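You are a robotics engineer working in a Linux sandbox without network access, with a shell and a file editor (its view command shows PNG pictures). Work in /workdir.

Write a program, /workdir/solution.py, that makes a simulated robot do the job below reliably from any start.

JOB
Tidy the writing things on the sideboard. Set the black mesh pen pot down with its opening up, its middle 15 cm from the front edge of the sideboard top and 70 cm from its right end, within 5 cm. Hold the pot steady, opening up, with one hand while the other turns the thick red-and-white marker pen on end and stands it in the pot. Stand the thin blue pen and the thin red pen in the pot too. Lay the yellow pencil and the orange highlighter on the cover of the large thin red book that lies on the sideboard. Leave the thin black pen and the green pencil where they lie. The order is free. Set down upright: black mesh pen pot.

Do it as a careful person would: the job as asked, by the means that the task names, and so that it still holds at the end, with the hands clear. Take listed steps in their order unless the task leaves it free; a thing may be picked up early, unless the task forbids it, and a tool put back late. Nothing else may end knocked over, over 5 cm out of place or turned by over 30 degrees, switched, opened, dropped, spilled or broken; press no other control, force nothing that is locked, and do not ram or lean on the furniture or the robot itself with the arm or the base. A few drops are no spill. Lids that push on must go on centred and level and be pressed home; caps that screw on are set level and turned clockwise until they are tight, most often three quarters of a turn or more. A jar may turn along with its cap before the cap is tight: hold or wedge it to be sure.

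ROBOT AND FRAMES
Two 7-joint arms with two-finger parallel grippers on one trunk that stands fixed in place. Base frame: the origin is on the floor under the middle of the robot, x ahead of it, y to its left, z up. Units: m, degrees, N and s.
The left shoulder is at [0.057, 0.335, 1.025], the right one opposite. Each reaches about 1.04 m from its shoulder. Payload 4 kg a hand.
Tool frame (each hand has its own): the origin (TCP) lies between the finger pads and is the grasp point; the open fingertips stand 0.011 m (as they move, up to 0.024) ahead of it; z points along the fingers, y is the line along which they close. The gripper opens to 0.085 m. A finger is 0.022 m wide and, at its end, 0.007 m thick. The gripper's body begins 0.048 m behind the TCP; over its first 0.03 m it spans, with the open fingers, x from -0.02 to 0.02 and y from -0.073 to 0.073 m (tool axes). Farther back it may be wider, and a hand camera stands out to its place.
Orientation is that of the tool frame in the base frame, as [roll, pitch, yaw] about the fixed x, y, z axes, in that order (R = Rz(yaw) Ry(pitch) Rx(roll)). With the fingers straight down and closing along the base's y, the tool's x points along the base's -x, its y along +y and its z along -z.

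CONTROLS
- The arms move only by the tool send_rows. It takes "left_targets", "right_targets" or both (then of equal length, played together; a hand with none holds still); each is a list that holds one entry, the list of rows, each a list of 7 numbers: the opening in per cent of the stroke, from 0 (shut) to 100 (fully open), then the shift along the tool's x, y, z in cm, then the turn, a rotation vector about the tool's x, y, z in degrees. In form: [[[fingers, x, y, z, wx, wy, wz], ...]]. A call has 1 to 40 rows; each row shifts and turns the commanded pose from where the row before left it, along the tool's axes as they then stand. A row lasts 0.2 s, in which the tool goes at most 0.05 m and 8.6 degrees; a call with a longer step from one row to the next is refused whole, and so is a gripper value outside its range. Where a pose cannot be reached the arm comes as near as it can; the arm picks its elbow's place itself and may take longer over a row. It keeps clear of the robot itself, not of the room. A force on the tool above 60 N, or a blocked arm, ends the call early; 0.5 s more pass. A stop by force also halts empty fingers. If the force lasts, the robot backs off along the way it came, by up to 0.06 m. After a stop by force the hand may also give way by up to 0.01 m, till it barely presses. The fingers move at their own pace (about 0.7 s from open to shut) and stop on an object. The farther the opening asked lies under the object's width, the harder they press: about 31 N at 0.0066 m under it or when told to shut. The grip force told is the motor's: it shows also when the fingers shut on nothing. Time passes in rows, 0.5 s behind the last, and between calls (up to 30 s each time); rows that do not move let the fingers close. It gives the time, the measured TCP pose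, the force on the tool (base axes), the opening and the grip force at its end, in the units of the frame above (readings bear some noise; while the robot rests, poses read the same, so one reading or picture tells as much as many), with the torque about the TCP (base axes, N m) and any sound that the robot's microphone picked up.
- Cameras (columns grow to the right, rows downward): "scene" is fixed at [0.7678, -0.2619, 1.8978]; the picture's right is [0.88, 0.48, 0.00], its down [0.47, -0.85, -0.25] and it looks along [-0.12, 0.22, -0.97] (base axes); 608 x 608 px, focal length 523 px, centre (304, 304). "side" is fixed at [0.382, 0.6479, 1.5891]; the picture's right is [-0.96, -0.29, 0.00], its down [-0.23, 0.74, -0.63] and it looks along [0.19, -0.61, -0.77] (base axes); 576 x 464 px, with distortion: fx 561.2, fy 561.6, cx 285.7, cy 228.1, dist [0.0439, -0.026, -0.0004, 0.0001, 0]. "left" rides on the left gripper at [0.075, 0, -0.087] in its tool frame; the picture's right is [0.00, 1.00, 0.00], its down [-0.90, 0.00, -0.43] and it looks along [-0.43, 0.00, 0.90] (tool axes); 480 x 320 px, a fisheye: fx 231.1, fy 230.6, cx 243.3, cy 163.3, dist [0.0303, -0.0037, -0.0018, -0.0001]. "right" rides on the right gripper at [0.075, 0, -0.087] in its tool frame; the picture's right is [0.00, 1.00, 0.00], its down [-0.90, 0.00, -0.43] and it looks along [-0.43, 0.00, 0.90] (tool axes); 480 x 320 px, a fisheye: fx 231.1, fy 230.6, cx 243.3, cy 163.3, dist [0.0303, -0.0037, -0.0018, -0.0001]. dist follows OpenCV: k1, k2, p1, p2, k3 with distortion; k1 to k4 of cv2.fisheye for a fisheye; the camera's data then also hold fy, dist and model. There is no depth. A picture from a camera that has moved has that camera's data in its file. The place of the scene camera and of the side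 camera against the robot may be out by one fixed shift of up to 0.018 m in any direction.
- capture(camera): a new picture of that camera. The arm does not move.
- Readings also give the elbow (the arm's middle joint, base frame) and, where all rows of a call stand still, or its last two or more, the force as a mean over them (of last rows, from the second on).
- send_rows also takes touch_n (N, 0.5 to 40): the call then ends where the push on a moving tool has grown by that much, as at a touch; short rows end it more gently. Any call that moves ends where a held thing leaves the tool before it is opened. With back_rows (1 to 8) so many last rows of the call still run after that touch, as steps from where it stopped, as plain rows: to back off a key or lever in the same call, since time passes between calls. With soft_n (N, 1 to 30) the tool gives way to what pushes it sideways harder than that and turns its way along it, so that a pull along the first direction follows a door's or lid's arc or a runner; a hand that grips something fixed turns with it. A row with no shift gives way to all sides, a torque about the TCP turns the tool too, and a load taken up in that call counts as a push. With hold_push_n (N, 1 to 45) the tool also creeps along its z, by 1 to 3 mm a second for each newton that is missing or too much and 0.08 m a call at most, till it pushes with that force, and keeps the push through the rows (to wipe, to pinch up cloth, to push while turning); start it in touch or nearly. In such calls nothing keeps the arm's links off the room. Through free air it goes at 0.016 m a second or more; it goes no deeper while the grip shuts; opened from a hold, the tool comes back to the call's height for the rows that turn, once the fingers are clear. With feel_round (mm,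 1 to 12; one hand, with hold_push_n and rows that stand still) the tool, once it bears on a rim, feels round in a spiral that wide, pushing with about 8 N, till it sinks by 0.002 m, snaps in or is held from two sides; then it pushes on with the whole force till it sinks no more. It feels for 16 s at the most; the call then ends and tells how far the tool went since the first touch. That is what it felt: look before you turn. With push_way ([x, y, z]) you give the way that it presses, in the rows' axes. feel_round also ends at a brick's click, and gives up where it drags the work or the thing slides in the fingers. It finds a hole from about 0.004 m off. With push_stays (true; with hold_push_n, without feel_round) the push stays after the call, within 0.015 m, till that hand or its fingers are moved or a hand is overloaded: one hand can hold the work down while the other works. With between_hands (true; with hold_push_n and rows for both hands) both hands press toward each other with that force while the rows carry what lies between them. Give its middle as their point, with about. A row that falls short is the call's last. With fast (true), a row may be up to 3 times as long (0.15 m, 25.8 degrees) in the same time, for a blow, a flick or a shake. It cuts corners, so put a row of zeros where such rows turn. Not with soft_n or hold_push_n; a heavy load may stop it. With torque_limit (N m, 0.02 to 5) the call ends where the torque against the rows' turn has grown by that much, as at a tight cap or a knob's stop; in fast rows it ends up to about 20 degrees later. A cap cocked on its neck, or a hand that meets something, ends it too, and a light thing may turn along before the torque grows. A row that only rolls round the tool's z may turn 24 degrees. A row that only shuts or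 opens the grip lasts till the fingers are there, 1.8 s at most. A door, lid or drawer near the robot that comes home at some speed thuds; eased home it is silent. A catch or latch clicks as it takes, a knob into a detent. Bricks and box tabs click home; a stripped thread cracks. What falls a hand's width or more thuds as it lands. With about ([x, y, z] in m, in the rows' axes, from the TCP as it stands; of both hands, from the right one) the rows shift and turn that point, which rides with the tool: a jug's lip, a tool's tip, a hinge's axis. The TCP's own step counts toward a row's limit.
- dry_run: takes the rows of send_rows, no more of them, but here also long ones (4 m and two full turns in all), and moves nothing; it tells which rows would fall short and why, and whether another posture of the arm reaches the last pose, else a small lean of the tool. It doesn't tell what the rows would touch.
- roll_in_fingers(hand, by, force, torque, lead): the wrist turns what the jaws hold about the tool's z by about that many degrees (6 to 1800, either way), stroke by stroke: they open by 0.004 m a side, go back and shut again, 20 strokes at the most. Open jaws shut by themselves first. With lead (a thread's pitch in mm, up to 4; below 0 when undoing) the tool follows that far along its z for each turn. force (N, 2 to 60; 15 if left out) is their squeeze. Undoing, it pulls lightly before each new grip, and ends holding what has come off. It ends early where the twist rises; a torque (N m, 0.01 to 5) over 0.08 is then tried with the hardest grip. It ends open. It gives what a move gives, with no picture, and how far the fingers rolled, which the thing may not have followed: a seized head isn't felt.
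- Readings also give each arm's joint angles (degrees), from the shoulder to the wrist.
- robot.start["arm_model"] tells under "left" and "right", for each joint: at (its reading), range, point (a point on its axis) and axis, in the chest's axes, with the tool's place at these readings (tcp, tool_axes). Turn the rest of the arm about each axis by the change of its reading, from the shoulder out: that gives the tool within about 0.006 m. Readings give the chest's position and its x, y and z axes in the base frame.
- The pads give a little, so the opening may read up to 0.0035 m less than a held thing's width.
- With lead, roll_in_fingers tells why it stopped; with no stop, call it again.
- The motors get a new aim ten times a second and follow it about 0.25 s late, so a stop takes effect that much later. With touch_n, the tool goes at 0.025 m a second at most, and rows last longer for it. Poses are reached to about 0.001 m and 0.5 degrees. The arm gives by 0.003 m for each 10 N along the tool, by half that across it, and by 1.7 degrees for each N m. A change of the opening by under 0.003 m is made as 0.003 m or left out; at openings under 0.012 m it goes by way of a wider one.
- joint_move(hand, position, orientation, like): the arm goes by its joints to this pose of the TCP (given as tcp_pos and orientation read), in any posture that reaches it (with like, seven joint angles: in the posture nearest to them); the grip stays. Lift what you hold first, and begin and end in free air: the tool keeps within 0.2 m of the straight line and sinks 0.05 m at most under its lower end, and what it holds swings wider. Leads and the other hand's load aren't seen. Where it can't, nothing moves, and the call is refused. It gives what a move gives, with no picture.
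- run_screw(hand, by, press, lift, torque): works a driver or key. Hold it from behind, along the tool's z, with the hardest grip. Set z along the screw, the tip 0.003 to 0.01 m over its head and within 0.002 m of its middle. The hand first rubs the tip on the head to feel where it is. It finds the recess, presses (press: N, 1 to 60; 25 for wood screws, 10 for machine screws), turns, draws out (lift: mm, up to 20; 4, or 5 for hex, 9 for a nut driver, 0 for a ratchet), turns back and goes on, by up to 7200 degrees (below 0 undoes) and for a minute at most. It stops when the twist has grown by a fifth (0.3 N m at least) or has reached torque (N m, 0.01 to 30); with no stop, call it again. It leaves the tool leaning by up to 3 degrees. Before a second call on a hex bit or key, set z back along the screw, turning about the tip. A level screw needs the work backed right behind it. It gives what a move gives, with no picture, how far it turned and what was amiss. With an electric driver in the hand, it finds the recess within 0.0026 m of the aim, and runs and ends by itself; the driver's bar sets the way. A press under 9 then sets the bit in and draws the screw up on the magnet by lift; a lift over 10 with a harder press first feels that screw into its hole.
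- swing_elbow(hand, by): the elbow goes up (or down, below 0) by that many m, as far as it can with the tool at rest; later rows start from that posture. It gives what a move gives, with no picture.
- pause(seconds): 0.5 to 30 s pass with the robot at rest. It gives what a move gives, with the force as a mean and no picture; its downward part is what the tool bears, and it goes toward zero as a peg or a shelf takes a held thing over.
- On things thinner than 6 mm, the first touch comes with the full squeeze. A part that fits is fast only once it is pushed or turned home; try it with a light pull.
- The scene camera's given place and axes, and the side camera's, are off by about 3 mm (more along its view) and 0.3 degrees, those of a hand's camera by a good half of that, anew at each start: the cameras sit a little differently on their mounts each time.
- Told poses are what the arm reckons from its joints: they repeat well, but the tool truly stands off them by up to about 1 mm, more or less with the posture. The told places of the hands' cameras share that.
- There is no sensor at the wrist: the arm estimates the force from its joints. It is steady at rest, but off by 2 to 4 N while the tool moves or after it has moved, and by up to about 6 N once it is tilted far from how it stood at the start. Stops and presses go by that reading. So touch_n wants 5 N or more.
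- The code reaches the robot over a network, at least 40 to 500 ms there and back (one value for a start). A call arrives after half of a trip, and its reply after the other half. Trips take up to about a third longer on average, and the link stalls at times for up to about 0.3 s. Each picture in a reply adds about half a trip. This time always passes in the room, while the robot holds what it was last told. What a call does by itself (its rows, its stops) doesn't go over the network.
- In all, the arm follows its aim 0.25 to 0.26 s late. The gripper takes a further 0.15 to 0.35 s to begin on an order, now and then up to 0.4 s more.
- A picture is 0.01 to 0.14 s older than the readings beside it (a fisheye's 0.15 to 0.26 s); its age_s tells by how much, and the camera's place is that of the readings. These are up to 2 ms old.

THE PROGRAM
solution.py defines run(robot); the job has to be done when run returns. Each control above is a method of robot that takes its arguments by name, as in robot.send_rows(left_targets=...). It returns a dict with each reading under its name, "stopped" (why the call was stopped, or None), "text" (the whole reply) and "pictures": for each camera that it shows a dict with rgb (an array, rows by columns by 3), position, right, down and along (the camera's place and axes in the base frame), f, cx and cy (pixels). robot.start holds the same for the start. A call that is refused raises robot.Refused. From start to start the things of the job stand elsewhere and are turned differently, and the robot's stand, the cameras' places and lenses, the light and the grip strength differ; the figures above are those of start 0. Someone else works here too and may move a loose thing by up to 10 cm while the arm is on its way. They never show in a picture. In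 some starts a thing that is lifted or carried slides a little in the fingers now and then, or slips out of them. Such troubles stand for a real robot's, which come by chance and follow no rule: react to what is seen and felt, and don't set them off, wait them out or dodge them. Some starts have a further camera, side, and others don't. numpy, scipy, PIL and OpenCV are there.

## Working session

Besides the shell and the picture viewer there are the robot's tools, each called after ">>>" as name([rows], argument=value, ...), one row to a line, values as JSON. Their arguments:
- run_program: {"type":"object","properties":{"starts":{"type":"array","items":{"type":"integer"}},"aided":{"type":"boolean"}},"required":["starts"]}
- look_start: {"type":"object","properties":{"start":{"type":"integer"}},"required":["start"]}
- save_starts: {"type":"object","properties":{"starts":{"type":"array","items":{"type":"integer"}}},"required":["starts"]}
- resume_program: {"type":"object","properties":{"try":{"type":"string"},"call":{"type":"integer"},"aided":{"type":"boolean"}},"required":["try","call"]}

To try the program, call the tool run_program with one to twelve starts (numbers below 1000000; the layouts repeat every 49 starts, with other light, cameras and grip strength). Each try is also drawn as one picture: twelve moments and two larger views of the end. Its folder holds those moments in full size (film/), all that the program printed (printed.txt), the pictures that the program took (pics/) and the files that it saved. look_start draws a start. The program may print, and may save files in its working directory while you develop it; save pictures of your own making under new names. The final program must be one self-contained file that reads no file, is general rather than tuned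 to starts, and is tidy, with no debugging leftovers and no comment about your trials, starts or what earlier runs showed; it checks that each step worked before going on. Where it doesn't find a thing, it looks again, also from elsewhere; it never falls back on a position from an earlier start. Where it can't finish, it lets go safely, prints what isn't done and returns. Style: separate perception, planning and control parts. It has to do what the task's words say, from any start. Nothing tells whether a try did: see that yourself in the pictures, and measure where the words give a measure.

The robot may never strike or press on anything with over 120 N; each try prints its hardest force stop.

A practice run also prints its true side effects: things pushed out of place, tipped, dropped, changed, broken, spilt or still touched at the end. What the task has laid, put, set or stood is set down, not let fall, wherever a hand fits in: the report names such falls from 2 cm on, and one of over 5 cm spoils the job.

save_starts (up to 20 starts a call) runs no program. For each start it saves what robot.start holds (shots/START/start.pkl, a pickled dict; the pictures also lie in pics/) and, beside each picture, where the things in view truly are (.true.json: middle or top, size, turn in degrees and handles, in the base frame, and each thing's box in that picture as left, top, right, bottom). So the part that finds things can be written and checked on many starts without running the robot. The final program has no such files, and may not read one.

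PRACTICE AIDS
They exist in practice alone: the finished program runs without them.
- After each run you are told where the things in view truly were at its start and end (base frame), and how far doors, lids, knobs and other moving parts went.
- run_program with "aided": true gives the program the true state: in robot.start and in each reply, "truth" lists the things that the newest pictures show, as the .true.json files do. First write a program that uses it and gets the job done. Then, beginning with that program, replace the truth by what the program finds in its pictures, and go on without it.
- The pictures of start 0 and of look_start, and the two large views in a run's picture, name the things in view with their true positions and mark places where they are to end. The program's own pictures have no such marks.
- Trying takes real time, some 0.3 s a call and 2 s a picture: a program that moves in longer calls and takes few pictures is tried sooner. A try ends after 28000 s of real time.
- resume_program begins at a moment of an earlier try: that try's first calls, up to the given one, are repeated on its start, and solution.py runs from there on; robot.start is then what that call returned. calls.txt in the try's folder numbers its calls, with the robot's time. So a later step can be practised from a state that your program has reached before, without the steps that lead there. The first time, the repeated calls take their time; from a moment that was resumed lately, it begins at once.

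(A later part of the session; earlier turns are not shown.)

```bash
cd /workdir && cat src/30_planning.py
```

```text
# ======================================================================================
# Planning
# ======================================================================================

LONGEST_STRETCH = 0.728
HOVER = 0.085
CARRY_HEIGHT = 0.04
TRAVEL_HEIGHT = TOP_HEIGHT + 0.19
TRAVEL_MARGIN = 0.012
POT_CARRY_HEIGHTS = (0.014, 0.028)
POT_GRIP_HEIGHT = 0.071
POT_GRIP_SHORT = 0.004
POT_YAWS = {"left": (-60, -75, -45, -90), "right": (60, 75, 45, 90)}
POT_OFFSETS = np.array([(0, 0, 0), (0.018, 0, 0), (0, 0.018, 0), (0, -0.018, 0), (-0.018, 0, 0)])
HOME = {hand: Pose(np.array([0.34, side * 0.35, 1.10]), FINGERS_DOWN) for hand, side in zip(HANDS, (1, -1))}
HOME_POSTURE = (0.0, 0.0, 0.0, 90.0, 0.0, 90.0, 0.0)


@dataclass(frozen=True)
class Grasp:
    cost: float
    pose: Pose
    opening: float
    held: Rod

    @property
    def hover(self):
        return self.pose.backed(HOVER)

    @property
    def lifted(self):
        return self.pose.backed(CARRY_HEIGHT / -self.pose.axes[2, 2])


@dataclass(frozen=True)
class Insertion:
    """A way to stand a held pen in the pot: where to look from, to enter, to let go and to withdraw to."""
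    view: Pose
    entry: Pose
    seated: Pose
    clear: Pose
    opening: float


@dataclass(frozen=True)
class Plan:
    """The path to the first stop, what is to be done there, and the whole path with its last posture.

    An empty hand also has the opening with which it comes to the stop.
    """
    approach: list
    action: object
    path: list
    joints: np.ndarray
    opening: float = None


def pot_under(grip):
    """The middle of the foot of a pot that is gripped at this pose."""
    return np.append(grip.position[:2] + POT_GRIP_SHORT * heading(bearing(grip.axes[:, 2]))[:2], TOP_HEIGHT)


def pot_spheres(pose, foot, contents):
    """A held pot with what stands in it, as spheres in the tool frame."""
    ring = foot + (POT_RADIUS - 0.004) * heading(np.arange(0, 360, 20.0))
    spheres = np.vstack([np.column_stack([ring + z * UP, np.full(len(ring), 0.004)]) for z in (0.004, 0.094)] +
                        [rod.spheres() for rod in contents])
    return np.column_stack([pose.to_tool(spheres[:, :3]), spheres[:, 3]])


class Planner:
    """Finds paths for one hand past the things on the sideboard and the other arm."""

    def __init__(self, arm, world, other_arm):
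        self.arm, self.world, self.other_arm = arm, world, other_arm

    def among(self, world):
        return Planner(self.arm, world, self.other_arm)

    def room(self, spheres, resting=None):
        gaps = np.linalg.norm(spheres[..., None, :3] - self.other_arm[:, :3], axis=-1)
        to_arm = (gaps - spheres[..., None, 3] - self.other_arm[:, 3]).min((-1, -2)) - 0.008
        return np.minimum(self.world.clearance(spheres, resting), to_arm)

    def hand_room(self, poses, opening, load=None, landing=False):
        """The room around the hand and its load at each pose; landing lets pads and load come down."""
        spheres = hand_spheres(opening)
        resting = list(range(PAD_SPHERES))
        if load is not None:
            resting += range(len(spheres), len(spheres) + len(load))
            spheres = np.vstack([spheres, load])
        return self.room(placed(spheres, poses), resting if landing else None)

    def trace(self, joints, path):
        """The last posture of a path that the arm can follow with its links clear, else None."""
        if max(self.arm.stretch(pose) for pose in path) > LONGEST_STRETCH + 0.003:
            return None
        postures = self.arm.follow(joints, path)
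        if postures is None:
            return None
        room = self.room(np.array([self.arm.link_spheres(q) for q in [joints, *postures[::-2]]]))
        return postures[-1] if room[1:].min() >= min(0.005, room[0] - 0.002) else None

    def raised(self, pose, height):
        rise = max(height - pose.position[2], 0)
        inward = unit((self.arm.shoulder - pose.position) * (1, 1, 0))
        return pose.shifted(rise * (UP + (0.45 * inward if self.arm.stretch(pose) > 0.66 else 0)))

    def route(self, joints, start, goal, opening, load=None):
        """A free path and its last posture, or None. An empty hand travels high, and a load low."""
        near = level_distance(start.position, goal.position) < 0.05
        heights = (0.0, TRAVEL_HEIGHT) if near or load is not None else (TRAVEL_HEIGHT, 0.0)
        ends = self.hand_room([start, goal], opening, load)
        margin = min(TRAVEL_MARGIN, ends[0] - 0.002, max(ends[1] - 0.002, 0))
        middle = (start.position + goal.position) / 2
        inward = unit((self.arm.shoulder - middle) * (1, 1, 0))
        aside = unit(np.cross(UP, goal.position - start.position))
        detours = (0 * UP, 0.08 * inward, 0.06 * aside, -0.06 * aside, 0.05 * UP + 0.05 * inward, 0.15 * inward)
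        yaw_change = abs(wrapped(goal.yaw_and_lean()[0] - start.yaw_and_lean()[0]))
        for long_way in (False, True) if yaw_change > 60 else (False,):
            for height, detour in itertools.product(heights, detours):
                first, last = self.raised(start, height), self.raised(goal, height)
                via = (first.position + last.position) / 2 + detour
                path = leg(start, first, 0.02) + leg(first, last, 0.035 if load is None else 0.025, via, long_way) + \
                    leg(last, goal, 0.02)
                if load is not None and not self.keeps_over_top(path, load):
                    continue
                if self.hand_room(path, opening, load).min() >= margin:
                    end = self.trace(joints, path)
                    if end is not None:
                        return path, end
        return None

    def keeps_over_top(self, path, load):
        """Whether the load is carried where it would land on the sideboard, should it slip."""
        margins = self.world.margin(placed(load, path)[..., :3].mean(1))
        return margins.min() >= min(0.05, margins[0] - 0.003, margins[-1] - 0.003)

    def grasps(self, rod, by_the_end, current):
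        """Ways to take a lying thing, best first. A pen for the pot is taken near the end that will be on top."""
        kind = rod.kind
        if by_the_end:
            holds = ((0.0, kind.length / 2 - (0.018 if kind.radius > 0.008 else 0.026)),)
            tilts = [(abs(tilt + 18) / 25, tilt) for tilt in (-35, -26, -18, -10, 0)]
        else:
            holds = [(abs(shift) * 22, shift) for shift in (0, -0.015, 0.015, -0.03, 0.03)]
            tilts = [((tilt / 42) ** 2, tilt) for tilt in (-45, -36, -27, -18, -9, 0, 9, 18, 27, 36, 45)]
        rolls = (0, 5, -5, 10, -10, 15, -15, 20, -20) if kind.radius > 0.008 else (0, 4, -4, 8, -8)
        options = []
        for flip, skew, (tilt_cost, tilt), roll in itertools.product((0, 180), (0, 15, -15, 30, -30), tilts, rolls):
            yaw = bearing(rod.axis) + flip + skew
            along = heading(yaw)
            axes = turn(along, roll) @ tool_axes(yaw, tilt)
            turning = angle_between(current.axes, axes)
            for (hold_cost, hold), (gap_cost, gap) in itertools.product(holds, ((0, 0.008), (0.5, 0.005))):
                opening = 2 * (kind.radius + gap) + 0.025 * np.tan(np.radians(abs(skew)))
                bite = kind.radius - (opening / 2 + PAD_THICKNESS) * np.sin(np.radians(abs(roll)))
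                point = rod.centre + hold * rod.axis * (-1 if flip else 1)
                ahead = (fingertip_drop(axes, opening) - kind.radius) / -axes[2, 2]
                pose = Pose(point - ahead * axes[:, 2], axes)
                stretch = self.arm.stretch(pose)
                if bite < 0.0012 or stretch > LONGEST_STRETCH:
                    continue
                cost = tilt_cost + hold_cost + gap_cost + abs(skew) / 8 + 3 * (1 - bite / kind.radius) + \
                    max(stretch - 0.69, 0) * 25 + turning / 250 + 0.3 * (turning > 4)
                held = Rod(rod.name, point - hold * along, along * (-1 if flip else 1)).to_tool(pose)
                options.append(Grasp(cost, pose, opening, held))
        around = self.among(self.world.without(rod.name))
        free = []
        for grasp in sorted(options, key=lambda g: g.cost):
            poses = [grasp.pose.backed(back) for back in (0, 0.012, 0.03, 0.055, HOVER)]
            room = around.hand_room(poses, grasp.opening, landing=True).min()
            if room >= 0:
                free.append(replace(grasp, cost=grasp.cost + 150 * max(0.006 - room, 0)))
            if len(free) >= 250:
                break
        return sorted(free, key=lambda g: g.cost)

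    def pick(self, joints, start, opening, grasps, onward):
        """Plans to take a thing by one of the grasps and go on with it by onward(planner, joints, grasp)."""
        tried = []
        for grasp in grasps:
            if any(angle_between(grasp.pose.axes, axes) < 7 for axes in tried):
                continue
            if len(tried) >= 16:
                return
            tried.append(grasp.pose.axes)
            found = self.route(joints, start, grasp.hover, max(opening, grasp.opening))
            if found is None:
                continue
            taking = leg(grasp.hover, grasp.pose) + leg(grasp.pose, grasp.lifted)
            lifted = self.trace(found[1], taking)
            if lifted is None:
                continue
            rest = next(onward(self.among(self.world.without(grasp.held.name)), lifted, grasp), None)
            if rest is not None:
                yield Plan(found[0], grasp, found[0] + taking + rest.path, rest.joints, grasp.opening)

    def spots_on_book(self, name, least_margin=0.012):
        book = self.world.book
        across = np.cross(UP, book.axis)
        centres = [book.centre + a * book.axis + b * across
                   for a in np.arange(-0.08, 0.081, 0.02) for b in np.arange(-0.06, 0.061, 0.015)]

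        def cost(ends):
            margin, rolling_room = book.margin(ends).min(-1), book.margin(ends.mean(-2))
            tightness = 60 * np.maximum(0.035 - margin, 0) + 25 * np.maximum(0.065 - rolling_room, 0)
            return np.where(margin > least_margin, tightness, np.inf)

        return np.array(centres) + KINDS[name].radius * UP, cost

    def spots_on_top(self, name):
        """Free places in easy reach, clear of the pot's goal."""
        world = self.world
        centres = plane_grid((world.front + 0.08, world.right + 0.1), (world.front + 0.24, world.left - 0.3),
                             TOP_HEIGHT + KINDS[name].radius, 0.03).reshape(-1, 3)
        preferred = world.pot_goal + (-0.03, 0.2 if name in THIN_PENS else -0.17, 0)

        def cost(ends):
            points = np.stack([ends[..., 0, :], ends.mean(-2), ends[..., 1, :]], -2)
            free = (world.margin(points).min(-1) > 0.02) & \
                (np.linalg.norm((points - world.pot_goal)[..., :2], axis=-1).min(-1) > 0.12)
            if world.book is not None:
                free &= world.book.margin(points).max(-1) < -0.04
            return np.where(free, 10 * np.linalg.norm(ends.mean(-2) - preferred, axis=-1), np.inf)

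        return centres, cost

    def lay(self, joints, start, held, opening, spots):
        """Plans to lay a held thing level on one of the spots."""
        centres, spot_cost = spots
        now = held.to_base(start)
        below = -UP if abs(now.axis[2]) < 0.7 else start.axes[:, 2]
        below = unit(below - (below @ now.axis) * now.axis)
        level = turn(unit(np.cross(below, -UP)), np.degrees(np.arccos(np.clip(-below[2], -1, 1)))) @ start.axes
        options = []
        for yaw in range(-180, 180, 15):
            axes = turn(UP, yaw) @ level
            half = held.kind.length / 2 * (axes @ held.axis)
            costs = spot_cost(np.stack([centres - half, centres + half], 1))
            for centre, cost in zip(centres[np.isfinite(costs)], costs[np.isfinite(costs)]):
                pose = Pose(centre - axes @ held.centre, axes)
                stretch = self.arm.stretch(pose.backed(0.02))
                if stretch < LONGEST_STRETCH - 0.002:
                    cost += abs(yaw) / 120 + max(stretch - 0.68, 0) * 25 + 3 * level_distance(now.centre, centre)
                    options.append((cost, yaw, pose))
        load, routes = held.spheres(), {}
        for _, yaw, pose in sorted(options, key=lambda option: option[0])[:600]:
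            if routes.get(yaw, 0) >= 2 or self.hand_room([pose, pose.backed(0.04)], opening, load, True).min() < 0.008:
                continue
            if sum(routes.values()) >= 14:
                return
            routes[yaw] = routes.get(yaw, 0) + 1
            above = pose.shifted(0.019 * UP)
            found = self.route(joints, start, above, 2 * held.kind.radius, load)
            if found is not None:
                rest = leg(above, pose) + leg(pose, pose.backed(HOVER))
                end = self.trace(found[1], rest)
                if end is not None:
                    yield Plan(found[0], pose, found[0] + rest, end)

    def insertions(self, held, current):
        """Ways to stand a held pen in the pot past what is in it, best first."""
        world, kind = self.world, held.kind
        down = held.axis * -np.sign(held.axis @ (0, 0, -0.3) + held.axis[0])
        tip = held.centre + kind.length / 2 * down
        grip_tilt = np.degrees(np.arctan2(down[2], -down[0]))
        opening = 2 * kind.radius + 0.014
        floor = world.pot + POT_FLOOR * UP + np.vstack(
            [[0, 0, 0]] + [r * heading(np.arange(0, 360, 360 / n)) for r, n in ((0.009, 8), (0.017, 16), (0.023, 20))])
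        natural = bearing(world.pot - self.arm.shoulder) * 1.5
        options = []
        for yaw, lean, sway in itertools.product(range(-120, 121, 12), (0, 6, 12), (0, -8, 8)):
            axes = turn(heading(float(yaw)), sway) @ tool_axes(yaw, 90 - grip_tilt - lean)
            rising = -axes @ down
            shaft = floor[:, None] + np.linspace(0, 0.17, 18)[:, None] * rising
            inside = shaft[..., 2] < TOP_HEIGHT + POT_HEIGHT + 0.005
            room = np.where(inside, POT_INNER_RADIUS - np.linalg.norm((shaft - world.pot)[..., :2], axis=-1), 1).min(1)
            for other in world.standing.values():
                room = np.minimum(room, other.distance(shaft).min(1))
            room -= kind.radius
            for i in np.argsort(-room)[:4]:
                seated = Pose(floor[i] - axes @ tip, axes)
                if room[i] > 0 and self.arm.stretch(seated) < 0.71:
                    cost = 300 * max(0.011 - room[i], 0) + abs(yaw - natural) / 70 + abs(sway) / 30 + \
                        abs(lean - 12) / 25 + angle_between(current.axes, axes) / 150
                    options.append((cost, seated, rising))
        free = []
        for cost, seated, rising in sorted(options, key=lambda option: option[0])[:250]:
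            entry = seated.shifted((POT_HEIGHT + 0.018) / rising[2] * rising)
            away = -unit(seated.axes[:, 2] * (1, 1, 0) + 0.1 * seated.axes[:, 0] * (1, 1, 0))
            view = Pose(entry.position + 0.06 * away, entry.axes @ turn(LEFTWARD, -30))
            way = Insertion(view, entry, seated, seated.shifted(0.04 * away + 0.075 * UP), opening)
            poses = [seated] + leg(seated, entry) + leg(seated, way.clear, 0.02)
            room = self.hand_room(poses, opening).min()
            if room >= 0:
                free.append((cost + 200 * max(0.008 - room, 0), way))
        return [way for _, way in sorted(free, key=lambda option: option[0])]

    def stand(self, joints, start, held, look_first):
        """Plans to stand a held pen in the pot; they stop first in front of it, or else right over it."""
        tried = []
        for way in self.insertions(held, start):
            if any(angle_between(way.seated.axes, axes) < 13 for axes in tried):
                continue
            if len(tried) >= 8:
                return
            tried.append(way.seated.axes)
            stop = way.view if look_first else way.entry
            found = self.route(joints, start, stop, 2 * held.kind.radius, held.spheres())
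            if found is not None:
                rest = leg(stop, way.entry) + leg(way.entry, way.seated) + leg(way.seated, way.clear)
                end = self.trace(found[1], rest)
                if end is not None:
                    yield Plan(found[0], way, found[0] + rest, end)

    @staticmethod
    def pot_grip(foot, yaw):
        return Pose(foot + POT_GRIP_HEIGHT * UP - POT_GRIP_SHORT * heading(float(yaw)), tool_axes(yaw, 70))

    @staticmethod
    def before_pot(grip):
        return grip.backed(0.095).shifted(0.015 * UP)

    def can_close_in(self, grip):
        """Whether the open hand gets round the pot at this pose without meeting anything else."""
        poses = leg(self.before_pot(grip), grip.backed(0.05), 0.015) + leg(grip.backed(0.05), grip, 0.015)
        return self.among(replace(self.world, pot=None)).hand_room(poses, STROKE).min() >= 0

    def take_pot(self, joints, start, opening, goal, hold_yaws):
        """Plans to take the pot round its wall and bring it to the goal, ending at one of the yaws."""
        foot = self.world.pot
        facing = bearing(start.axes[:, 2])
        at_pot = level_distance(start.position, foot) < 0.16
        for hold_yaw in hold_yaws:
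            preferred = facing if at_pot else hold_yaw
            for yaw in sorted(range(-120, 121, 15), key=lambda y: abs(y - preferred))[:9]:
                grip = self.pot_grip(foot, yaw)
                if self.arm.stretch(grip) > 0.70 or not self.can_close_in(grip):
                    continue
                before = self.before_pot(grip)
                found = self.route(joints, start, before, max(opening, STROKE))
                closing_in = leg(before, grip)
                gripped = None if found is None else self.trace(found[1], closing_in)
                rest = None if gripped is None else self.carry_pot(gripped, grip, goal, hold_yaw)
                if rest is not None:
                    yield Plan(found[0], (grip, rest), found[0] + closing_in + rest.path, rest.joints, STROKE)
                    break

    def carry_pot(self, joints, grip, goal, yaw):
        """The plan to carry the held pot low to the goal, or None."""
        load = pot_spheres(grip, self.world.pot, self.world.standing.values())
        around, end = self.among(self.world.without_pot()), self.pot_grip(goal, yaw)
        if around.hand_room([end], STROKE, load, True)[0] < 0.002 or \
                not self.among(self.world.with_pot_at(goal)).can_close_in(end):
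            return None
        for height in POT_CARRY_HEIGHTS:
            first, last = grip.shifted(height * UP), end.shifted(height * UP)
            path = leg(grip, first, 0.005) + leg(first, last, 0.015)
            if around.hand_room(path, STROKE, load, True).min() >= 0.002 and \
                    around.hand_room(leg(first, last, 0.015), STROKE, load).min() >= 0:
                lowering = leg(last, end)
                final = self.trace(joints, path + lowering)
                if final is not None:
                    return Plan(path, end, path + lowering, final)
        return None
```

```bash
cd /workdir && sed -n 1,330p src/40_control.py
```

```text
# ======================================================================================
# Control
# ======================================================================================

MOST_ROWS = 40
MOST_STEPS = 30
MOST_LOOKS = 5
GUARD_FORCE = 9
TOUCH_FORCE = 5
TRAVEL_OPENING = 0.04
POT_GRIP_OPENING = 2 * POT_RADIUS - 0.0088
POT_TOLERANCE = 0.025
EASY_GRASP = 4.2


class Setback(Exception):
    """A step did not go as planned."""


def rows_along(start, path, opening):
    fingers = float(np.clip(100 * opening / STROKE, 0, 100))
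    rows = []
    for before, after in zip([start, *path], path):
        spin = np.degrees(Rotation.from_matrix(before.axes.T @ after.axes).as_rotvec())
        rows.append([fingers, *map(float, 100 * before.to_tool(after.position)), *map(float, spin)])
    return rows


class Body:
    """The two arms: their readings, and checked moves along paths."""

    def __init__(self, robot):
        self.robot, self.readings = robot, robot.start
        self.arms = {hand: Arm(robot.start["arm_model"][hand], robot.start["chest position"], robot.start["chest axes"])
                     for hand in HANDS}
        self.asked = {hand: STROKE for hand in HANDS}

    def pose(self, hand):
        axes = Rotation.from_euler("xyz", self.readings[f"{hand}_orientation"], degrees=True).as_matrix()
        return Pose(np.array(self.readings[f"{hand}_tcp_pos"]), axes)

    def joints(self, hand):
        return np.array(self.readings[f"{hand}_joint angles"])

    def width(self, hand):
        return self.readings[f"{hand}_width"]

    def spheres(self, hand):
        return np.vstack([self.arms[hand].link_spheres(self.joints(hand)),
                          placed(hand_spheres(self.width(hand)), [self.pose(hand)])[0]])

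    def is_gripping(self, hand, radius):
        """Whether the fingers press on something as wide as a thing of this radius."""
        return -0.0055 < self.width(hand) - 2 * radius < 0.007 and self.width(hand) > self.asked[hand] + 0.002

    def is_at(self, hand, pose, distance=0.005, angle=3):
        now = self.pose(hand)
        return np.linalg.norm(now.position - pose.position) < distance and angle_between(now.axes, pose.axes) < angle

    def can_follow(self, hand, path):
        stride = -(-len(path) // MOST_ROWS)
        rows = rows_along(self.pose(hand), path[::-stride][::-1], self.asked[hand])
        try:
            return "fall short" not in self.robot.dry_run(**{f"{hand}_targets": [rows]})["text"]
        except self.robot.Refused:
            return False

    def send(self, hand, path, force=None):
        """Send the hand along a short path, and tell why it stopped, if it did."""
        options = {} if force is None else {"touch_n": force}
        rows = rows_along(self.pose(hand), path, self.asked[hand])
        try:
            self.readings = self.robot.send_rows(**{f"{hand}_targets": [rows]}, **options)
        except self.robot.Refused as refusal:
            raise Setback(f"a move of the {hand} hand was refused: {refusal}") from refusal
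        return self.readings["stopped"]

    def move(self, hand, path, opening=None, guard=None):
        """Follow a path to its end; with a guard, slowly and giving up at that push."""
        if opening is not None:
            self.asked[hand] = opening
        for first in range(0, len(path), MOST_ROWS):
            part = path[first:first + MOST_ROWS]
            stopped = self.send(hand, part, guard)
            if stopped or not self.is_at(hand, part[-1]):
                raise Setback(stopped or f"the {hand} hand fell short")

    def go(self, hand, pose, step=0.02, guard=None):
        self.move(hand, leg(self.pose(hand), pose, step), guard=guard)

    def feel(self, hand, pose, direction, beyond):
        """Creep to a pose and on in that direction until a touch; gives how far short of the pose that was."""
        self.send(hand, leg(self.pose(hand), pose.shifted(beyond * direction), 0.003)[:MOST_ROWS], TOUCH_FORCE)
        return float((pose.position - self.pose(hand).position) @ direction)

    def grip(self, hand, opening):
        self.asked[hand] = opening
        self.send(hand, [self.pose(hand)])

    def swing(self, hand, pose, posture):
        """Go by the joints to a pose, in the posture nearest to the one given; tells whether that was possible."""
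        orientation = Rotation.from_matrix(pose.axes).as_euler("xyz", degrees=True)
        try:
            self.readings = self.robot.joint_move(hand=hand, position=pose.position.tolist(),
                                                  orientation=orientation.tolist(), like=list(map(float, posture)))
        except self.robot.Refused:
            return False
        return self.is_at(hand, pose)


class Eyes:
    """Takes pictures and keeps the model of the sideboard up to date."""

    def __init__(self, robot, body):
        self.robot, self.body = robot, body
        self.world = World(*WITHIN_REACH)
        self.scene_shift = np.zeros(3)
        self.scene = None
        self.wood = {}

    def view(self, camera, held=None):
        picture = self.robot.capture(camera=camera)["pictures"][camera]
        view = View(picture, self.scene_shift if camera == "scene" else np.zeros(3))
        view = view.hiding(np.vstack([self.body.spheres(hand) for hand in HANDS]))
        if held is not None:
            view = view.hiding(held.to_base(self.body.pose(camera)).spheres(45))
        view.balance(self.world.bare_wood(), self.wood.get(camera))
        self.wood[camera] = view.wood
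        return view

    def update(self, view, names):
        """Update the book, the pot and the things named; gives the names of those that the view shows."""
        world = self.world
        world.book = find_book(view, world)
        shown = {"pot"} if update_pot(world, view) else set()
        past_tall_things = view.hiding(world.tall_spheres())
        for name in names:
            if update_lying(world, past_tall_things, name):
                world.standing.pop(name, None)
                shown.add(name)
        return shown

    def look_over(self):
        self.scene = self.view("scene")
        self.update(self.scene, [name for name in KINDS if name not in self.world.standing])

    def look_closely(self, hand, held=None):
        """Update what is near a hand; gives the view and the names of the things that it shows."""
        view = self.view(hand, held)
        return view, self.update(view, [name for name, rod in self.world.lying.items() if view.is_close(rod.centre)])

    def look_into_pot(self, views, names):
        for name in names:
            rod, quality = find_standing(views, self.world.pot, name)
            if quality >= STANDING_FOUND:
                self.world.standing[name] = rod

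    def measure_top(self, views):
        """Find the top's edges, and then what is on it, from a view of each hand."""
        world = self.world
        for edge, outward in (("front", -AHEAD), ("back", AHEAD)):
            points = [find_edge(view, np.array([view.position[0] + 0.05, view.position[1] / 2, TOP_HEIGHT]), outward, 0.3, 0.4)
                      for view in views.values()]
            if any(point is None for point in points) or abs(points[0][0] - points[1][0]) > 0.015:
                return False
            setattr(world, edge, float(points[0][0] + points[1][0]) / 2)
        world.right, world.left = views["right"].position[1] - 0.5, views["left"].position[1] + 0.5
        world.plant = np.vstack([find_plant(view, world) for view in views.values()])
        world.book = find_book(views["right"], world) or find_book(views["left"], world)
        for edge, outward in (("right", -LEFTWARD), ("left", LEFTWARD)):
            inside = np.array([(world.front + world.back) / 2, views[edge].position[1], TOP_HEIGHT])
            point = find_edge(views[edge].hiding(world.covering_spheres()), inside, outward, 0.45 * (world.back - world.front), 0.55)
            if point is None:
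                return False
            setattr(world, edge, float(point[1]))
        for view in views.values():
            self.update(view, KINDS)
        return True

    def align_scene_camera(self):
        """Shift the scene camera until it agrees with the hands' cameras."""
        view, pairs = self.view("scene"), []
        for name, rod in self.world.lying.items():
            seen, quality = find_lying(view, self.world, name, rod.centre)
            if quality >= ROD_FOUND and seen.offset_from(rod) < 0.04:
                pairs.append((seen.centre, rod.centre))
        if len(pairs) >= 2:
            self.scene_shift = camera_shift(view.position, *zip(*pairs))


class Skills:
    """What the hands can do with the things. Each skill looks before it acts and checks its outcome."""

    def __init__(self, robot):
        self.body = Body(robot)
        self.eyes = Eyes(robot, self.body)
        self.world = self.eyes.world
        self.held = {}
        self.pot_hand = None
        self.resting = {hand: np.array(HOME_POSTURE) for hand in HANDS}

    def planner(self, hand):
        return Planner(self.body.arms[hand], self.world, self.body.spheres(OTHER[hand]))

    def state(self, hand):
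        return self.body.joints(hand), self.body.pose(hand)

    def choose(self, hand, plans):
        """The first of the plans that the robot confirms, or None."""
        return next((plan for plan in itertools.islice(plans, 5) if self.body.can_follow(hand, plan.path)), None)

    def close_in(self, hand, plans, look, plan=None, reach=0.025):
        """Go to a plan's first stop, look and plan anew, until the stop stays where it is."""
        looked = False
        for _ in range(MOST_LOOKS):
            plan = plan or self.choose(hand, plans())
            if plan is None:
                raise Setback(f"the {hand} hand has no way to go on")
            there = looked and self.body.is_at(hand, plan.approach[-1], reach, 20)
            self.body.move(hand, plan.approach, plan.opening)
            if there:
                return plan
            look()
            plan, looked = None, True
        raise Setback(f"the {hand} hand's aim does not settle")

    def travel(self, hand, goal):
        opening = self.body.width(hand)
        found = self.planner(hand).route(*self.state(hand), goal, opening)
        if found is not None:
            self.body.move(hand, found[0])
        return found is not None

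    def go_home(self, hand):
        body = self.body
        if not body.is_at(hand, HOME[hand]) and not self.travel(hand, HOME[hand]):
            body.go(hand, self.planner(hand).raised(body.pose(hand), HOME[hand].position[2]), guard=GUARD_FORCE)
            self.travel(hand, HOME[hand])
        if np.abs(body.joints(hand) - self.resting[hand]).max() > 20 or not body.is_at(hand, HOME[hand]):
            self.settle(hand)
        if body.asked[hand] != TRAVEL_OPENING:
            body.grip(hand, TRAVEL_OPENING)

    def settle(self, hand):
        """Bring the arm from free air into its resting posture, in stages if it has to turn over on the way."""
        body, arm = self.body, self.body.arms[hand]
        if not body.swing(hand, HOME[hand], HOME_POSTURE):
            postures = np.linspace(body.joints(hand), HOME_POSTURE, 16)
            if self.planner(hand).room(np.array([arm.spheres(q, STROKE) for q in postures])).min() > 0.03:
                for posture in postures[3::3]:
                    body.swing(hand, arm.forward(posture)[0], posture)
            if not body.swing(hand, HOME[hand], HOME_POSTURE):
                self.travel(hand, HOME[hand])
                return
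        self.resting[hand] = body.joints(hand)

    def survey(self):
        for hand in HANDS:
            self.settle(hand)
        for ahead in (0.55, 0.60, 0.51):
            views = {}
            for hand in HANDS:
                lookout = Pose(np.array([ahead, HOME[hand].position[1], 1.12]), tool_axes(0, 20))
                self.body.move(hand, leg(self.body.pose(hand), lookout), TRAVEL_OPENING)
                views[hand] = self.eyes.view(hand)
                self.body.go(hand, HOME[hand], 0.03)
            if self.eyes.measure_top(views):
                return self.eyes.align_scene_camera()
        raise Setback("the edges of the sideboard are not found")

    def inspect(self, places):
        """Look at these places along the top from close by."""
        world = self.world
        for y in places:
            hand = "left" if y > 0 else "right"
            lookout = Pose(np.array([world.front + 0.12, y, 1.0]), tool_axes(0, 25))
            if self.travel(hand, lookout):
                view = self.eyes.view(hand)
                self.eyes.update(view, KINDS)
                if world.pot is not None and view.is_close(world.pot + POT_HEIGHT * UP):
                    self.eyes.look_into_pot([view, self.eyes.scene], [n for n in FOR_THE_POT if n not in world.lying])
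            self.go_home(hand)

    def pick_plans(self, hand, name, by_the_end, onward, limit=np.inf, planner=None):
        planner = planner or self.planner(hand)
        if name not in planner.world.lying:
            return iter(())
        grasps = planner.grasps(planner.world.lying[name], by_the_end, self.body.pose(hand))
        return planner.pick(*self.state(hand), self.body.width(hand), [g for g in grasps if g.cost <= limit], onward)

    def pick(self, hand, name, plans, plan=None):
        body, world = self.body, self.world

        def look():
            if name not in self.eyes.look_closely(hand)[1]:
                world.lying.pop(name, None)
                raise Setback(f"the {name} is not where it was")

        for _ in range(MOST_LOOKS):
            grasp, plan = self.close_in(hand, plans, look, plan).action, None
            aim = world.lying[name]
            try:
                body.go(hand, grasp.pose.backed(0.035), guard=GUARD_FORCE)
                self.eyes.look_closely(hand)
                if name in world.lying and world.lying[name].offset_from(aim) < 0.007:
                    return self.grasp(hand, grasp)
            except Setback:
                if hand not in self.held:
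                    body.grip(hand, grasp.opening)
                    body.go(hand, grasp.hover)
                raise
            body.go(hand, grasp.hover)
        raise Setback(f"the {name} does not keep still")

    def grasp(self, hand, grasp):
        body, name = self.body, grasp.held.name
        body.go(hand, grasp.pose.backed(0.012), guard=GUARD_FORCE)
        short = body.feel(hand, grasp.pose, grasp.pose.axes[:, 2], 0.007)
        if short > 0.006:
            raise Setback(f"the fingers met something over the {name}")
        body.go(hand, body.pose(hand).shifted(0.0005 * UP) if short > -0.005 else grasp.pose)
        body.grip(hand, 0.0)
        if not body.is_gripping(hand, grasp.held.kind.radius):
            raise Setback(f"the fingers missed the {name}")
        self.held[hand] = grasp.held
        del self.world.lying[name]
        body.go(hand, grasp.lifted, 0.01)

    def look_with_load(self, hand):
        """Look around, and at how the held thing sits in the fingers."""
```

```bash
cd /workdir && sed -n 330,640p src/40_control.py; cat dev/recorder.py dev/lib.py dev/build.sh dev/log.sh dev/show.py; ls runs
```

```text
        """Look around, and at how the held thing sits in the fingers."""
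        held = self.held[hand]
        if not self.body.is_gripping(hand, held.kind.radius):
            raise Setback(f"the {held.name} has left the fingers")
        view, shown = self.eyes.look_closely(hand, held)
        seen, quality = find_held(view, self.body.pose(hand), held)
        if quality >= HELD_FOUND:
            self.held[hand] = seen
        return view, shown

    def lay(self, hand, spots):
        """Lay the held thing on one of the spots, which are worked out by spots(planner)."""
        body, name = self.body, self.held[hand].name
        opening = 2 * KINDS[name].radius + 0.014

        def plans():
            planner = self.planner(hand)
            return planner.lay(*self.state(hand), self.held[hand], opening, spots(planner))

        pose = self.close_in(hand, plans, partial(self.look_with_load, hand)).action
        if body.feel(hand, pose, -UP, 0.012) > 0.014:
            body.go(hand, pose.shifted(0.025 * UP))
            raise Setback(f"something is in the way of the {name}")
        self.let_go(hand, opening)

    def let_go(self, hand, opening):
        self.body.grip(hand, opening)
        rod = self.held.pop(hand).to_base(self.body.pose(hand))
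        self.world.lying[rod.name] = rod
        self.body.go(hand, self.body.pose(hand).backed(HOVER), 0.012)
        if rod.name not in self.eyes.look_closely(hand)[1]:
            self.world.lying.pop(rod.name, None)

    def stand(self, hand):
        """Turn the held pen on end and stand it in the pot."""
        body, world, name = self.body, self.world, self.held[hand].name

        def plans(look_first):
            return self.planner(hand).stand(*self.state(hand), self.held[hand], look_first)

        def look_at_pot():
            view, shown = self.look_with_load(hand)
            if "pot" not in shown:
                self.eyes.scene = self.eyes.view("scene")
                if not update_pot(world, self.eyes.scene):
                    raise Setback("the pot is not where it was")
            self.eyes.look_into_pot([view, self.eyes.scene], list(world.standing))

        for _ in range(3):
            self.close_in(hand, partial(plans, True), look_at_pot, reach=0.06)
            way = self.close_in(hand, partial(plans, False), partial(self.look_with_load, hand)).action
            if self.insert(hand, way):
                break
        else:
            raise Setback(f"the {name} does not go into the pot")
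        body.grip(hand, way.opening)
        world.standing[name] = self.held.pop(hand).to_base(body.pose(hand))
        body.move(hand, leg(body.pose(hand), way.clear, 0.012) + leg(way.clear, way.view))
        view, _ = self.eyes.look_closely(hand)
        del world.standing[name]
        self.eyes.look_into_pot([view], [name, *world.standing])
        if name not in world.standing:
            raise Setback(f"the {name} is not seen in the pot")

    def insert(self, hand, way):
        """Lower the held pen to the pot's floor; if it is not there in the end, draw it out again."""
        body, held = self.body, self.held[hand]
        down = unit(way.seated.position - way.entry.position)
        blocked = body.send(hand, leg(body.pose(hand), way.seated.shifted(-0.018 * down), 0.01), GUARD_FORCE)
        seated = not blocked and body.feel(hand, way.seated, down, 0.02) < 0.016
        if seated:
            self.look_with_load(hand)
            tip = min(self.held[hand].to_base(body.pose(hand)).points(2), key=lambda end: end[2])
            seated = level_distance(tip, self.world.pot) < POT_RADIUS
        if self.pot_hand is not None and not body.is_gripping(self.pot_hand, POT_RADIUS):
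            body.go(hand, way.entry, 0.012)
            raise Setback("the pot has left the fingers")
        if not seated:
            body.go(hand, way.entry, 0.012)
            if not body.is_gripping(hand, held.kind.radius):
                raise Setback(f"the {held.name} has left the fingers")
        return seated

    def pot_plans(self, hand, place, yaws):
        return self.planner(hand).take_pot(*self.state(hand), self.body.width(hand), place, yaws)

    def hold_pot(self, hand, plan):
        """Take the pot, set it down where the plan ends, and keep hold of it there."""
        body, world = self.body, self.world
        end = plan.action[1].action
        place, yaw = pot_under(end), bearing(end.axes[:, 2])

        def look():
            view, shown = self.eyes.look_closely(hand)
            if "pot" not in shown:
                raise Setback("the pot is not where it was")
            self.eyes.look_into_pot([view, self.eyes.scene], list(world.standing))

        grip, carrying = self.close_in(hand, partial(self.pot_plans, hand, place, (yaw,)), look, plan).action
        self.pot_hand = hand
        body.go(hand, grip, 0.01, GUARD_FORCE)
        body.grip(hand, POT_GRIP_OPENING)
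        if not body.is_gripping(hand, POT_RADIUS):
            raise Setback("the fingers missed the pot")
        if not body.is_at(hand, end, 0.012):
            try:
                body.move(hand, carrying.approach)
            finally:
                self.lower_pot(hand)
        if "pot" not in self.eyes.look_closely(hand)[1] or not body.is_gripping(hand, POT_RADIUS):
            raise Setback("the pot does not stand upright in the fingers")

    def lower_pot(self, hand):
        pose = self.body.pose(hand)
        height = pose.position[2] - TOP_HEIGHT - POT_GRIP_HEIGHT
        if self.body.is_gripping(hand, POT_RADIUS):
            self.body.feel(hand, pose.shifted(-height * UP), -UP, 0.01)
        self.world.move_pot(pot_under(pose))

    def release_pot(self):
        hand, self.pot_hand = self.pot_hand, None
        self.body.grip(hand, STROKE)
        self.body.go(hand, Planner.before_pot(self.body.pose(hand)), 0.01)
        self.eyes.look_closely(hand)

    def put_down(self, hand):
        """Free a hand of its pen, laying that on the top if it is still in the fingers."""
        held = self.held[hand]
        if self.body.is_gripping(hand, held.kind.radius):
            try:
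                return self.lay(hand, lambda planner: planner.spots_on_top(held.name))
            except Setback:
                if hand not in self.held:
                    return
        if self.body.is_gripping(hand, held.kind.radius):
            pose = self.body.pose(hand)
            self.body.send(hand, leg(pose, pose.shifted((TOP_HEIGHT - pose.position[2]) * UP), 0.01), GUARD_FORCE)
            return self.let_go(hand, 2 * held.kind.radius + 0.014)
        del self.held[hand]

    def rest(self):
        """Let go of everything safely and bring both hands home."""
        for hand in list(self.held):
            self.put_down(hand)
        if self.pot_hand is not None:
            self.go_home(OTHER[self.pot_hand])
            self.release_pot()
        for hand in HANDS:
            self.go_home(hand)


class Job:
    """Chooses the next step from how things stand, until nothing is left to do."""

    def __init__(self, robot):
        self.skills = Skills(robot)
        self.world = self.skills.world
        self.pot_was_held = False
        self.shifted = []

    def missing(self):
        world = self.world
        names = [name for name in FOR_THE_BOOK + FOR_THE_POT if name not in world.lying and name not in world.standing]
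        return names + [name for name, thing in (("pot", world.pot), ("book", world.book)) if thing is None]

    def is_pot_placed(self):
        return self.world.pot is not None and level_distance(self.world.pot, self.world.pot_goal) < POT_TOLERANCE

    def left_to_do(self):
        undone = [f"lay the {name} on the book" for name in FOR_THE_BOOK if not self.world.is_on_book(name)]
        undone += [f"stand the {name} in the pot" for name in FOR_THE_POT if name not in self.world.standing]
        return undone + ["set the pot in its place"] * (not self.is_pot_placed())

    def steps(self):
        """The steps that are open, most wanted first. Each tells whether it found a way and was carried out."""
        world = self.world
        ways = {name: self.lay_on_book for name in FOR_THE_BOOK if world.book is not None and not world.is_on_book(name)}
        if world.pot is not None:
            ways.update({name: self.stand_pen for name in THIN_PENS}, marker=self.stand_marker)
        for group in ((*FOR_THE_BOOK, "marker"), THIN_PENS):
            names = [name for name in group if name in ways and name in world.lying]
            for limit in (EASY_GRASP, np.inf):
                yield from (partial(ways[name], name, limit) for name in names)
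                yield from (partial(self.shift_aside, name, limit) for name in names if name not in self.shifted)
            if world.pot is not None and not self.is_pot_placed():
                yield self.place_pot
        yield from (partial(self.shift_aside, name, np.inf) for name in ways if self.shifted.count(name) < 2)

    def hands_for(self, name):
        """Both hands, the nearer one first."""
        return HANDS if self.world.lying[name].centre[1] > 0 else HANDS[::-1]

    def fetch(self, hands, name, by_the_end, onward, limit):
        """Pick a thing up with the first of the hands that can bring it where it has to go."""
        for hand in hands:
            plans = partial(self.skills.pick_plans, hand, name, by_the_end, onward)
            plan = self.skills.choose(hand, plans(limit))
            if plan is not None:
                self.skills.pick(hand, name, partial(plans, limit + 1.5), plan)
                return hand
        return None

    def carry_over(self, hands, name, spots, limit):
        def onward(planner, joints, grasp):
            return planner.lay(joints, grasp.lifted, grasp.held, grasp.opening, spots(planner))

        hand = self.fetch(hands, name, False, onward, limit)
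        if hand is not None:
            self.skills.lay(hand, spots)
        return hand is not None

    def lay_on_book(self, name, limit):
        margin = 0.026 if limit == EASY_GRASP else 0.012
        return self.carry_over(HANDS[::-1], name, lambda planner: planner.spots_on_book(name, margin), limit)

    def shift_aside(self, name, limit):
        if name not in self.world.lying:
            return False
        shifted = self.carry_over(self.hands_for(name), name, lambda planner: planner.spots_on_top(name), limit)
        self.shifted += [name] * shifted
        return shifted

    @staticmethod
    def into_pot(planner, joints, grasp):
        return planner.stand(joints, grasp.lifted, grasp.held, True)

    def stand_pen(self, name, limit):
        hand = self.fetch(self.hands_for(name), name, True, self.into_pot, limit)
        if hand is not None:
            self.skills.stand(hand)
        return hand is not None

    def stand_marker(self, name, limit):
        """One hand holds the pot, in its final place if that is free, and the other brings the marker."""
        skills, world = self.skills, self.world
        for place, holder in itertools.product((world.pot_goal, world.pot), HANDS):
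            hand = OTHER[holder]
            for plan in skills.pot_plans(holder, place, POT_YAWS[holder]):
                holding = skills.body.arms[holder].spheres(plan.joints, 2 * POT_RADIUS)
                planner = Planner(skills.body.arms[hand], world.with_pot_at(place), holding)
                if next(skills.pick_plans(hand, name, True, self.into_pot, limit, planner), None) is None or \
                        not skills.body.can_follow(holder, plan.path):
                    continue
                skills.hold_pot(holder, plan)
                if self.fetch([hand], name, True, self.into_pot, np.inf) is None:
                    raise Setback(f"the {name} is out of the free hand's reach")
                skills.stand(hand)
                return True
        return False

    def place_pot(self):
        for offset, hand in itertools.product(POT_OFFSETS, HANDS):
            yaws = POT_YAWS[hand] + POT_YAWS[OTHER[hand]]
            plan = self.skills.choose(hand, self.skills.pot_plans(hand, self.world.pot_goal + offset, yaws))
            if plan is not None:
                self.skills.hold_pot(hand, plan)
                return True
        return False

    def search(self):
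        """Look for missing things from places along the whole top."""
        for y in np.linspace(self.world.right + 0.22, self.world.left - 0.42, 4):
            if self.missing():
                self.skills.inspect([y])

    def take_step(self):
        """Do one step, and tell whether there may be more to do."""
        skills, world = self.skills, self.world
        skills.rest()
        skills.eyes.look_over()
        self.search()
        if any(step() for step in self.steps()):
            return True
        before = self.left_to_do()
        skills.inspect([thing[1] for thing in (world.pot, world.book and world.book.centre) if thing is not None])
        return self.left_to_do() != before

    def work(self):
        self.skills.survey()
        for _ in range(MOST_STEPS):
            try:
                if not self.take_step():
                    return
            except Setback as setback:
                print(f"Setback: {setback}")
        self.skills.rest()


def run(robot):
    job = Job(robot)
    try:
        job.work()
    except Setback as setback:
        print(f"Giving up: {setback}")
    undone = job.left_to_do()
    print("Not done: " + "; ".join(undone) if undone else "The writing things are tidied.")


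# ---------------------------------------------------------------- dev only
import pickle as _pk, time as _tm, traceback as _tb
np.set_printoptions(precision=3, suppress=True, linewidth=200)
_LOG = open('log.txt', 'w')
_S = {'n': 0, 'truth': None, 'job': None, 'calls': 0}
def _log(*a):
    j = _S['job']
    print(f"[{_S['calls']:3d} {j.skills.body.readings['time'] if j else 0:6.1f}]", *a, file=_LOG, flush=True)
def _true(name):
    t = _S['truth'] or []
    n = {'marker': 'marker pen', 'pot': 'pen pot', 'book': 'paperback'}.get(name, name.split()[-1])
    return [x for x in t if x['name'] == n and 'centre' in x]
def _err(name, c):
    ts = _true(name)
    if not ts: return ''
    t = min(ts, key=lambda x: np.linalg.norm(np.array(x['centre']) - c))
    return f"err{np.round(1000 * (c - t['centre'])).astype(int)} Tyaw{t['yaw']:.0f} Ttilt{t['tilt']}"
class _Rec:
    def __init__(s, r): s.r = r; s.start = r.start; s.Refused = r.Refused
    def __getattr__(s, k):
        f = getattr(s.r, k)
        def g(**kw):
            try: out = f(**kw)
            except s.Refused as e:
                _log('REFUSED', k, e); raise
            _S['calls'] += 1
            j = _S['job']
            if k == 'capture':
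                c = kw['camera']; _S['truth'] = out.get('truth')
                st = {a: b for a, b in j.skills.body.readings.items() if a not in ('pictures', 'arm_model')}
                w = j.world; rod = lambda r: (r.centre, r.axis)
                wd = dict(front=w.front, back=w.back, right=w.right, left=w.left, pot=w.pot, plant=w.plant,
                          book=w.book and rod(w.book), lying={n: rod(r) for n, r in w.lying.items()},
                          standing={n: rod(r) for n, r in w.standing.items()})
                _pk.dump(dict(pic=out['pictures'][c], cam=c, state=st, truth=out.get('truth'), world=wd, shift=j.skills.eyes.scene_shift,
                              held={h: (r.name, *rod(r)) for h, r in j.skills.held.items()}, stack=[x.name for x in _tb.extract_stack()]),
                         open(f"cap_{_S['calls']:03d}_{c}.pkl", 'wb'))
                _log('capture', c)
            elif k == 'dry_run':
                if 'fall short' in out['text']: _log('DRY', out['text'][:200])
            else:
                h = kw.get('hand') or ('left' if 'left_targets' in kw else 'right')
                n = len(kw[h + '_targets'][0]) if k == 'send_rows' else k
                _log(h[0], n, kw.get('touch_n', ''), np.array(out[h + '_tcp_pos']), 'w', out[h + '_width'], 'F', out[h + '_wrist_force'],
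                     'q', np.round(out[h + '_joint angles']).astype(int), (out['stopped'] or '')[:110], *[l for l in out['text'].split('\n') if 'sound' in l.lower() or 'hear' in l.lower()])
            return out
        return g
def _wrap(cls, name, show=None):
    f = getattr(cls, name)
    def g(self, *a, **k):
        _log('>', name, *[x for x in a if isinstance(x, (str, float))], show(*a) if show else '')
        t = _tm.process_time()
        try: return f(self, *a, **k)
        except Setback as e:
            _log('< SETBACK', name, e); raise
    setattr(cls, name, g)
for _n in ('survey', 'inspect', 'pick', 'lay', 'stand', 'hold_pot', 'release_pot', 'put_down', 'insert'): _wrap(Skills, _n)
_wrap(Skills, 'grasp', lambda h, g: f"cost {g.cost:.1f} open {g.opening:.3f} held {g.held.centre} {g.held.axis} roll {np.degrees(np.arcsin(g.pose.axes[2,1])):.0f}")
for _n in ('lay_on_book', 'shift_aside', 'stand_pen', 'stand_marker', 'place_pot'): _wrap(Job, _n)
def _wrapf(name, show):
    f = globals()[name]
    def g(*a, **k):
        out = f(*a, **k); s = show(out, *a)
        if s: _log('   ', name, s)
        return out
    globals()[name] = g
def _rod(r): return 'none' if r is None else f"{r.name} {r.centre} b{bearing(r.axis):.0f} d{np.degrees(np.arcsin(r.axis[2])):.0f} {_err(r.name, r.centre)}"
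_wrapf('find_lying', lambda o, v, w, n, *a: f"{n} q{o[1]:.2f} " + (f"seen{v.share_seen(o[0].points(15)):.1f} " + _rod(o[0]) if o[1] > 0.2 else ''))
_wrapf('find_standing', lambda o, *a: f"q{o[1]:.2f} " + _rod(o[0]))
_wrapf('find_held', lambda o, v, t, h: f"q{o[1]:.2f} moved {1000 * o[0].offset_from(h):.0f} " + _rod(o[0].to_base(t)) + ' prior ' + _err(h.name, h.to_base(t).centre))
_wrapf('find_pot', lambda o, *a: f"q{o[1]:.2f} {o[0]} " + ('' if o[0] is None else _err('pot', o[0] + 0.049 * UP)))
_wrapf('find_book', lambda o, v, w: None if o is w.book else f"{o.centre} b{bearing(o.axis):.0f} {_err('book', o.centre)}")
_wrapf('find_edge', lambda o, *a: f"{a[2]} {o}")
_wrapf('camera_shift', lambda o, *a: f"{o}")
_wrap_feel = Body.feel
def _feel(self, *a):
    out = _wrap_feel(self, *a); _log(f'    feel short {1000 * out:.1f}'); return out
Body.feel = _feel
_J = Job.__init__
def _init(self, robot): _J(self, robot); _S['job'] = self
Job.__init__ = _init
_run = run
MOST_STEPS = 13
def run(robot):
    t = _tm.process_time()
    try: _run(_Rec(robot))
    except Exception:
        _log(_tb.format_exc()); print(_tb.format_exc()[-900:])
    w = _S['job'].world
    print(f"cpu {_tm.process_time() - t:.0f} calls {_S['calls']} goal {w.pot_goal[:2]} depth {w.back - w.front:.3f} len {w.left - w.right:.3f}")
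import sys,pickle,glob,os,time; sys.path.insert(0,'/workdir/dev')
from common import load
for _f in sorted(glob.glob('/workdir/src/[0-9]*.py')): exec(compile(open(_f).read(),_f,'exec'))
np.set_printoptions(precision=3,suppress=True,linewidth=200)
_st,_=load(0)
ARMS={h:Arm(_st['arm_model'][h],_st['chest position'],_st['chest axes']) for h in HANDS}
class Cap:
    def __init__(s,f):
        s.f=f; c=s.c=pickle.load(open(f,'rb')); s.cam=c['cam']; s.truth=c['truth']; s.stack=c['stack']; w=c['world']
        s.world=World(w['front'],w['back'],w['right'],w['left'],w['pot'],w['book'] and Book(*w['book']),{n:Rod(n,*r) for n,r in w['lying'].items()},{n:Rod(n,*r) for n,r in w['standing'].items()},w['plant'])
        s.held={h:Rod(*r) for h,r in c['held'].items()}
        class R: 
            start=dict(c['state'],arm_model=_st['arm_model']); Refused=Exception
            def capture(self,camera): return {'pictures':{camera:c['pic']}}
        s.body=Body(R()); s.eyes=Eyes(R(),s.body); s.eyes.world=s.world; s.eyes.scene_shift=c['shift']
    def view(s): return s.eyes.view(s.cam,s.held.get(s.cam))
    def true(s,name,near):
        n={'marker':'marker pen','pot':'pen pot','book':'paperback'}.get(name,name.split()[-1])
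        ts=[x for x in s.truth or [] if x['name']==n and 'centre' in x]
        return min(ts,key=lambda x:np.linalg.norm(np.array(x['centre'])-near)) if ts else None
def cap(run,n): return Cap(glob.glob(f'/workdir/runs/{run:03d}_*/cap_{n:03d}_*.pkl')[0])
def caps(run): return [Cap(f) for f in sorted(glob.glob(f'/workdir/runs/{run:03d}_*/cap_*.pkl'),key=lambda f:int(f.split('cap_')[1].split('_')[0]))]
def draw(im,v,pts,col=(0,255,0),k=1):
    for p in v.project(pts): cv2.circle(im,(int((p[0]+.5)*k),int((p[1]+.5)*k)),1,col,-1)
def montage(ims,cols,out='/workdir/dev/m0.png'):
    ims=list(ims); w=max(i.shape[1] for i in ims); h=max(i.shape[0] for i in ims)
    ims=[np.pad(i,((0,h-i.shape[0]),(0,w-i.shape[1]),(0,0))) for i in ims]
    while len(ims)%cols: ims.append(ims[0]*0)
    cv2.imwrite(out,np.vstack([np.hstack(ims[i:i+cols]) for i in range(0,len(ims),cols)]))
#!/bin/bash
# build.sh [dev]: concatenate src into solution.py
cd /workdir
python - "$1" <<'P'
import sys,glob
s='\n\n\n'.join(open(f).read().strip('\n') for f in sorted(glob.glob('src/[0-9]*.py')))+'\n'
if sys.argv[1]=='dev': s+=open('dev/recorder.py').read()
open('solution.py','w').write(s)
P
python -m py_compile solution.py; python -m pyflakes solution.py 2>/dev/null; wc -l solution.py
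#!/bin/bash
# log.sh run from to : compact log
f=$(ls -d /workdir/runs/$(printf %03d ${1%%_*})_start${1#*_})/log.txt
grep -v "find_pot q-\?0.[012]\|q0.00\|find_lying \(black\|green\)" $f | awk -F'[][ ]+' -v a=${2:-0} -v b=${3:-9999} '$2>=a && $2<=b' | sed -e 's/^\[ *\([0-9]*\) *[0-9.]*\]/\1/' -e 's/stopped in row \([0-9]*\) ([a-z]* hand): the force on the tool changed.*/TOUCH\1/' -e 's/  */ /g' -e 's/find_lying \([a-z ]*\) \(q[0-9.]* seen[0-9.]*\) [a-z ]*/L \1 \2 /' | cut -c1-170
# show.py run cols n...
exec(open('/workdir/dev/lib.py').read())
ims=[]
for n in sys.argv[3:]:
    r=int(sys.argv[1])
    if ':' in n: r,n=n.split(':')
    c=cap(int(r),int(n)); im=c.c['pic']['rgb'][...,::-1].copy()
    if c.cam=='scene':
        v=c.view(); g=plane_grid((c.world.front-.03,-0.55),(c.world.front+0.45,0.55),0.81,0.0016)[::-1,::-1]
        im=v.read(im,v.project(g)); im=cv2.resize(im,(480,int(im.shape[0]*480/im.shape[1])),interpolation=cv2.INTER_AREA)
    cv2.putText(im,f'{r}:{n}',(5,18),0,0.6,(0,255,0),1); ims.append(im)
montage(ims,int(sys.argv[2]))
004_start0
005_start0
006_start0
007_start0
008_start0
008_start1
```

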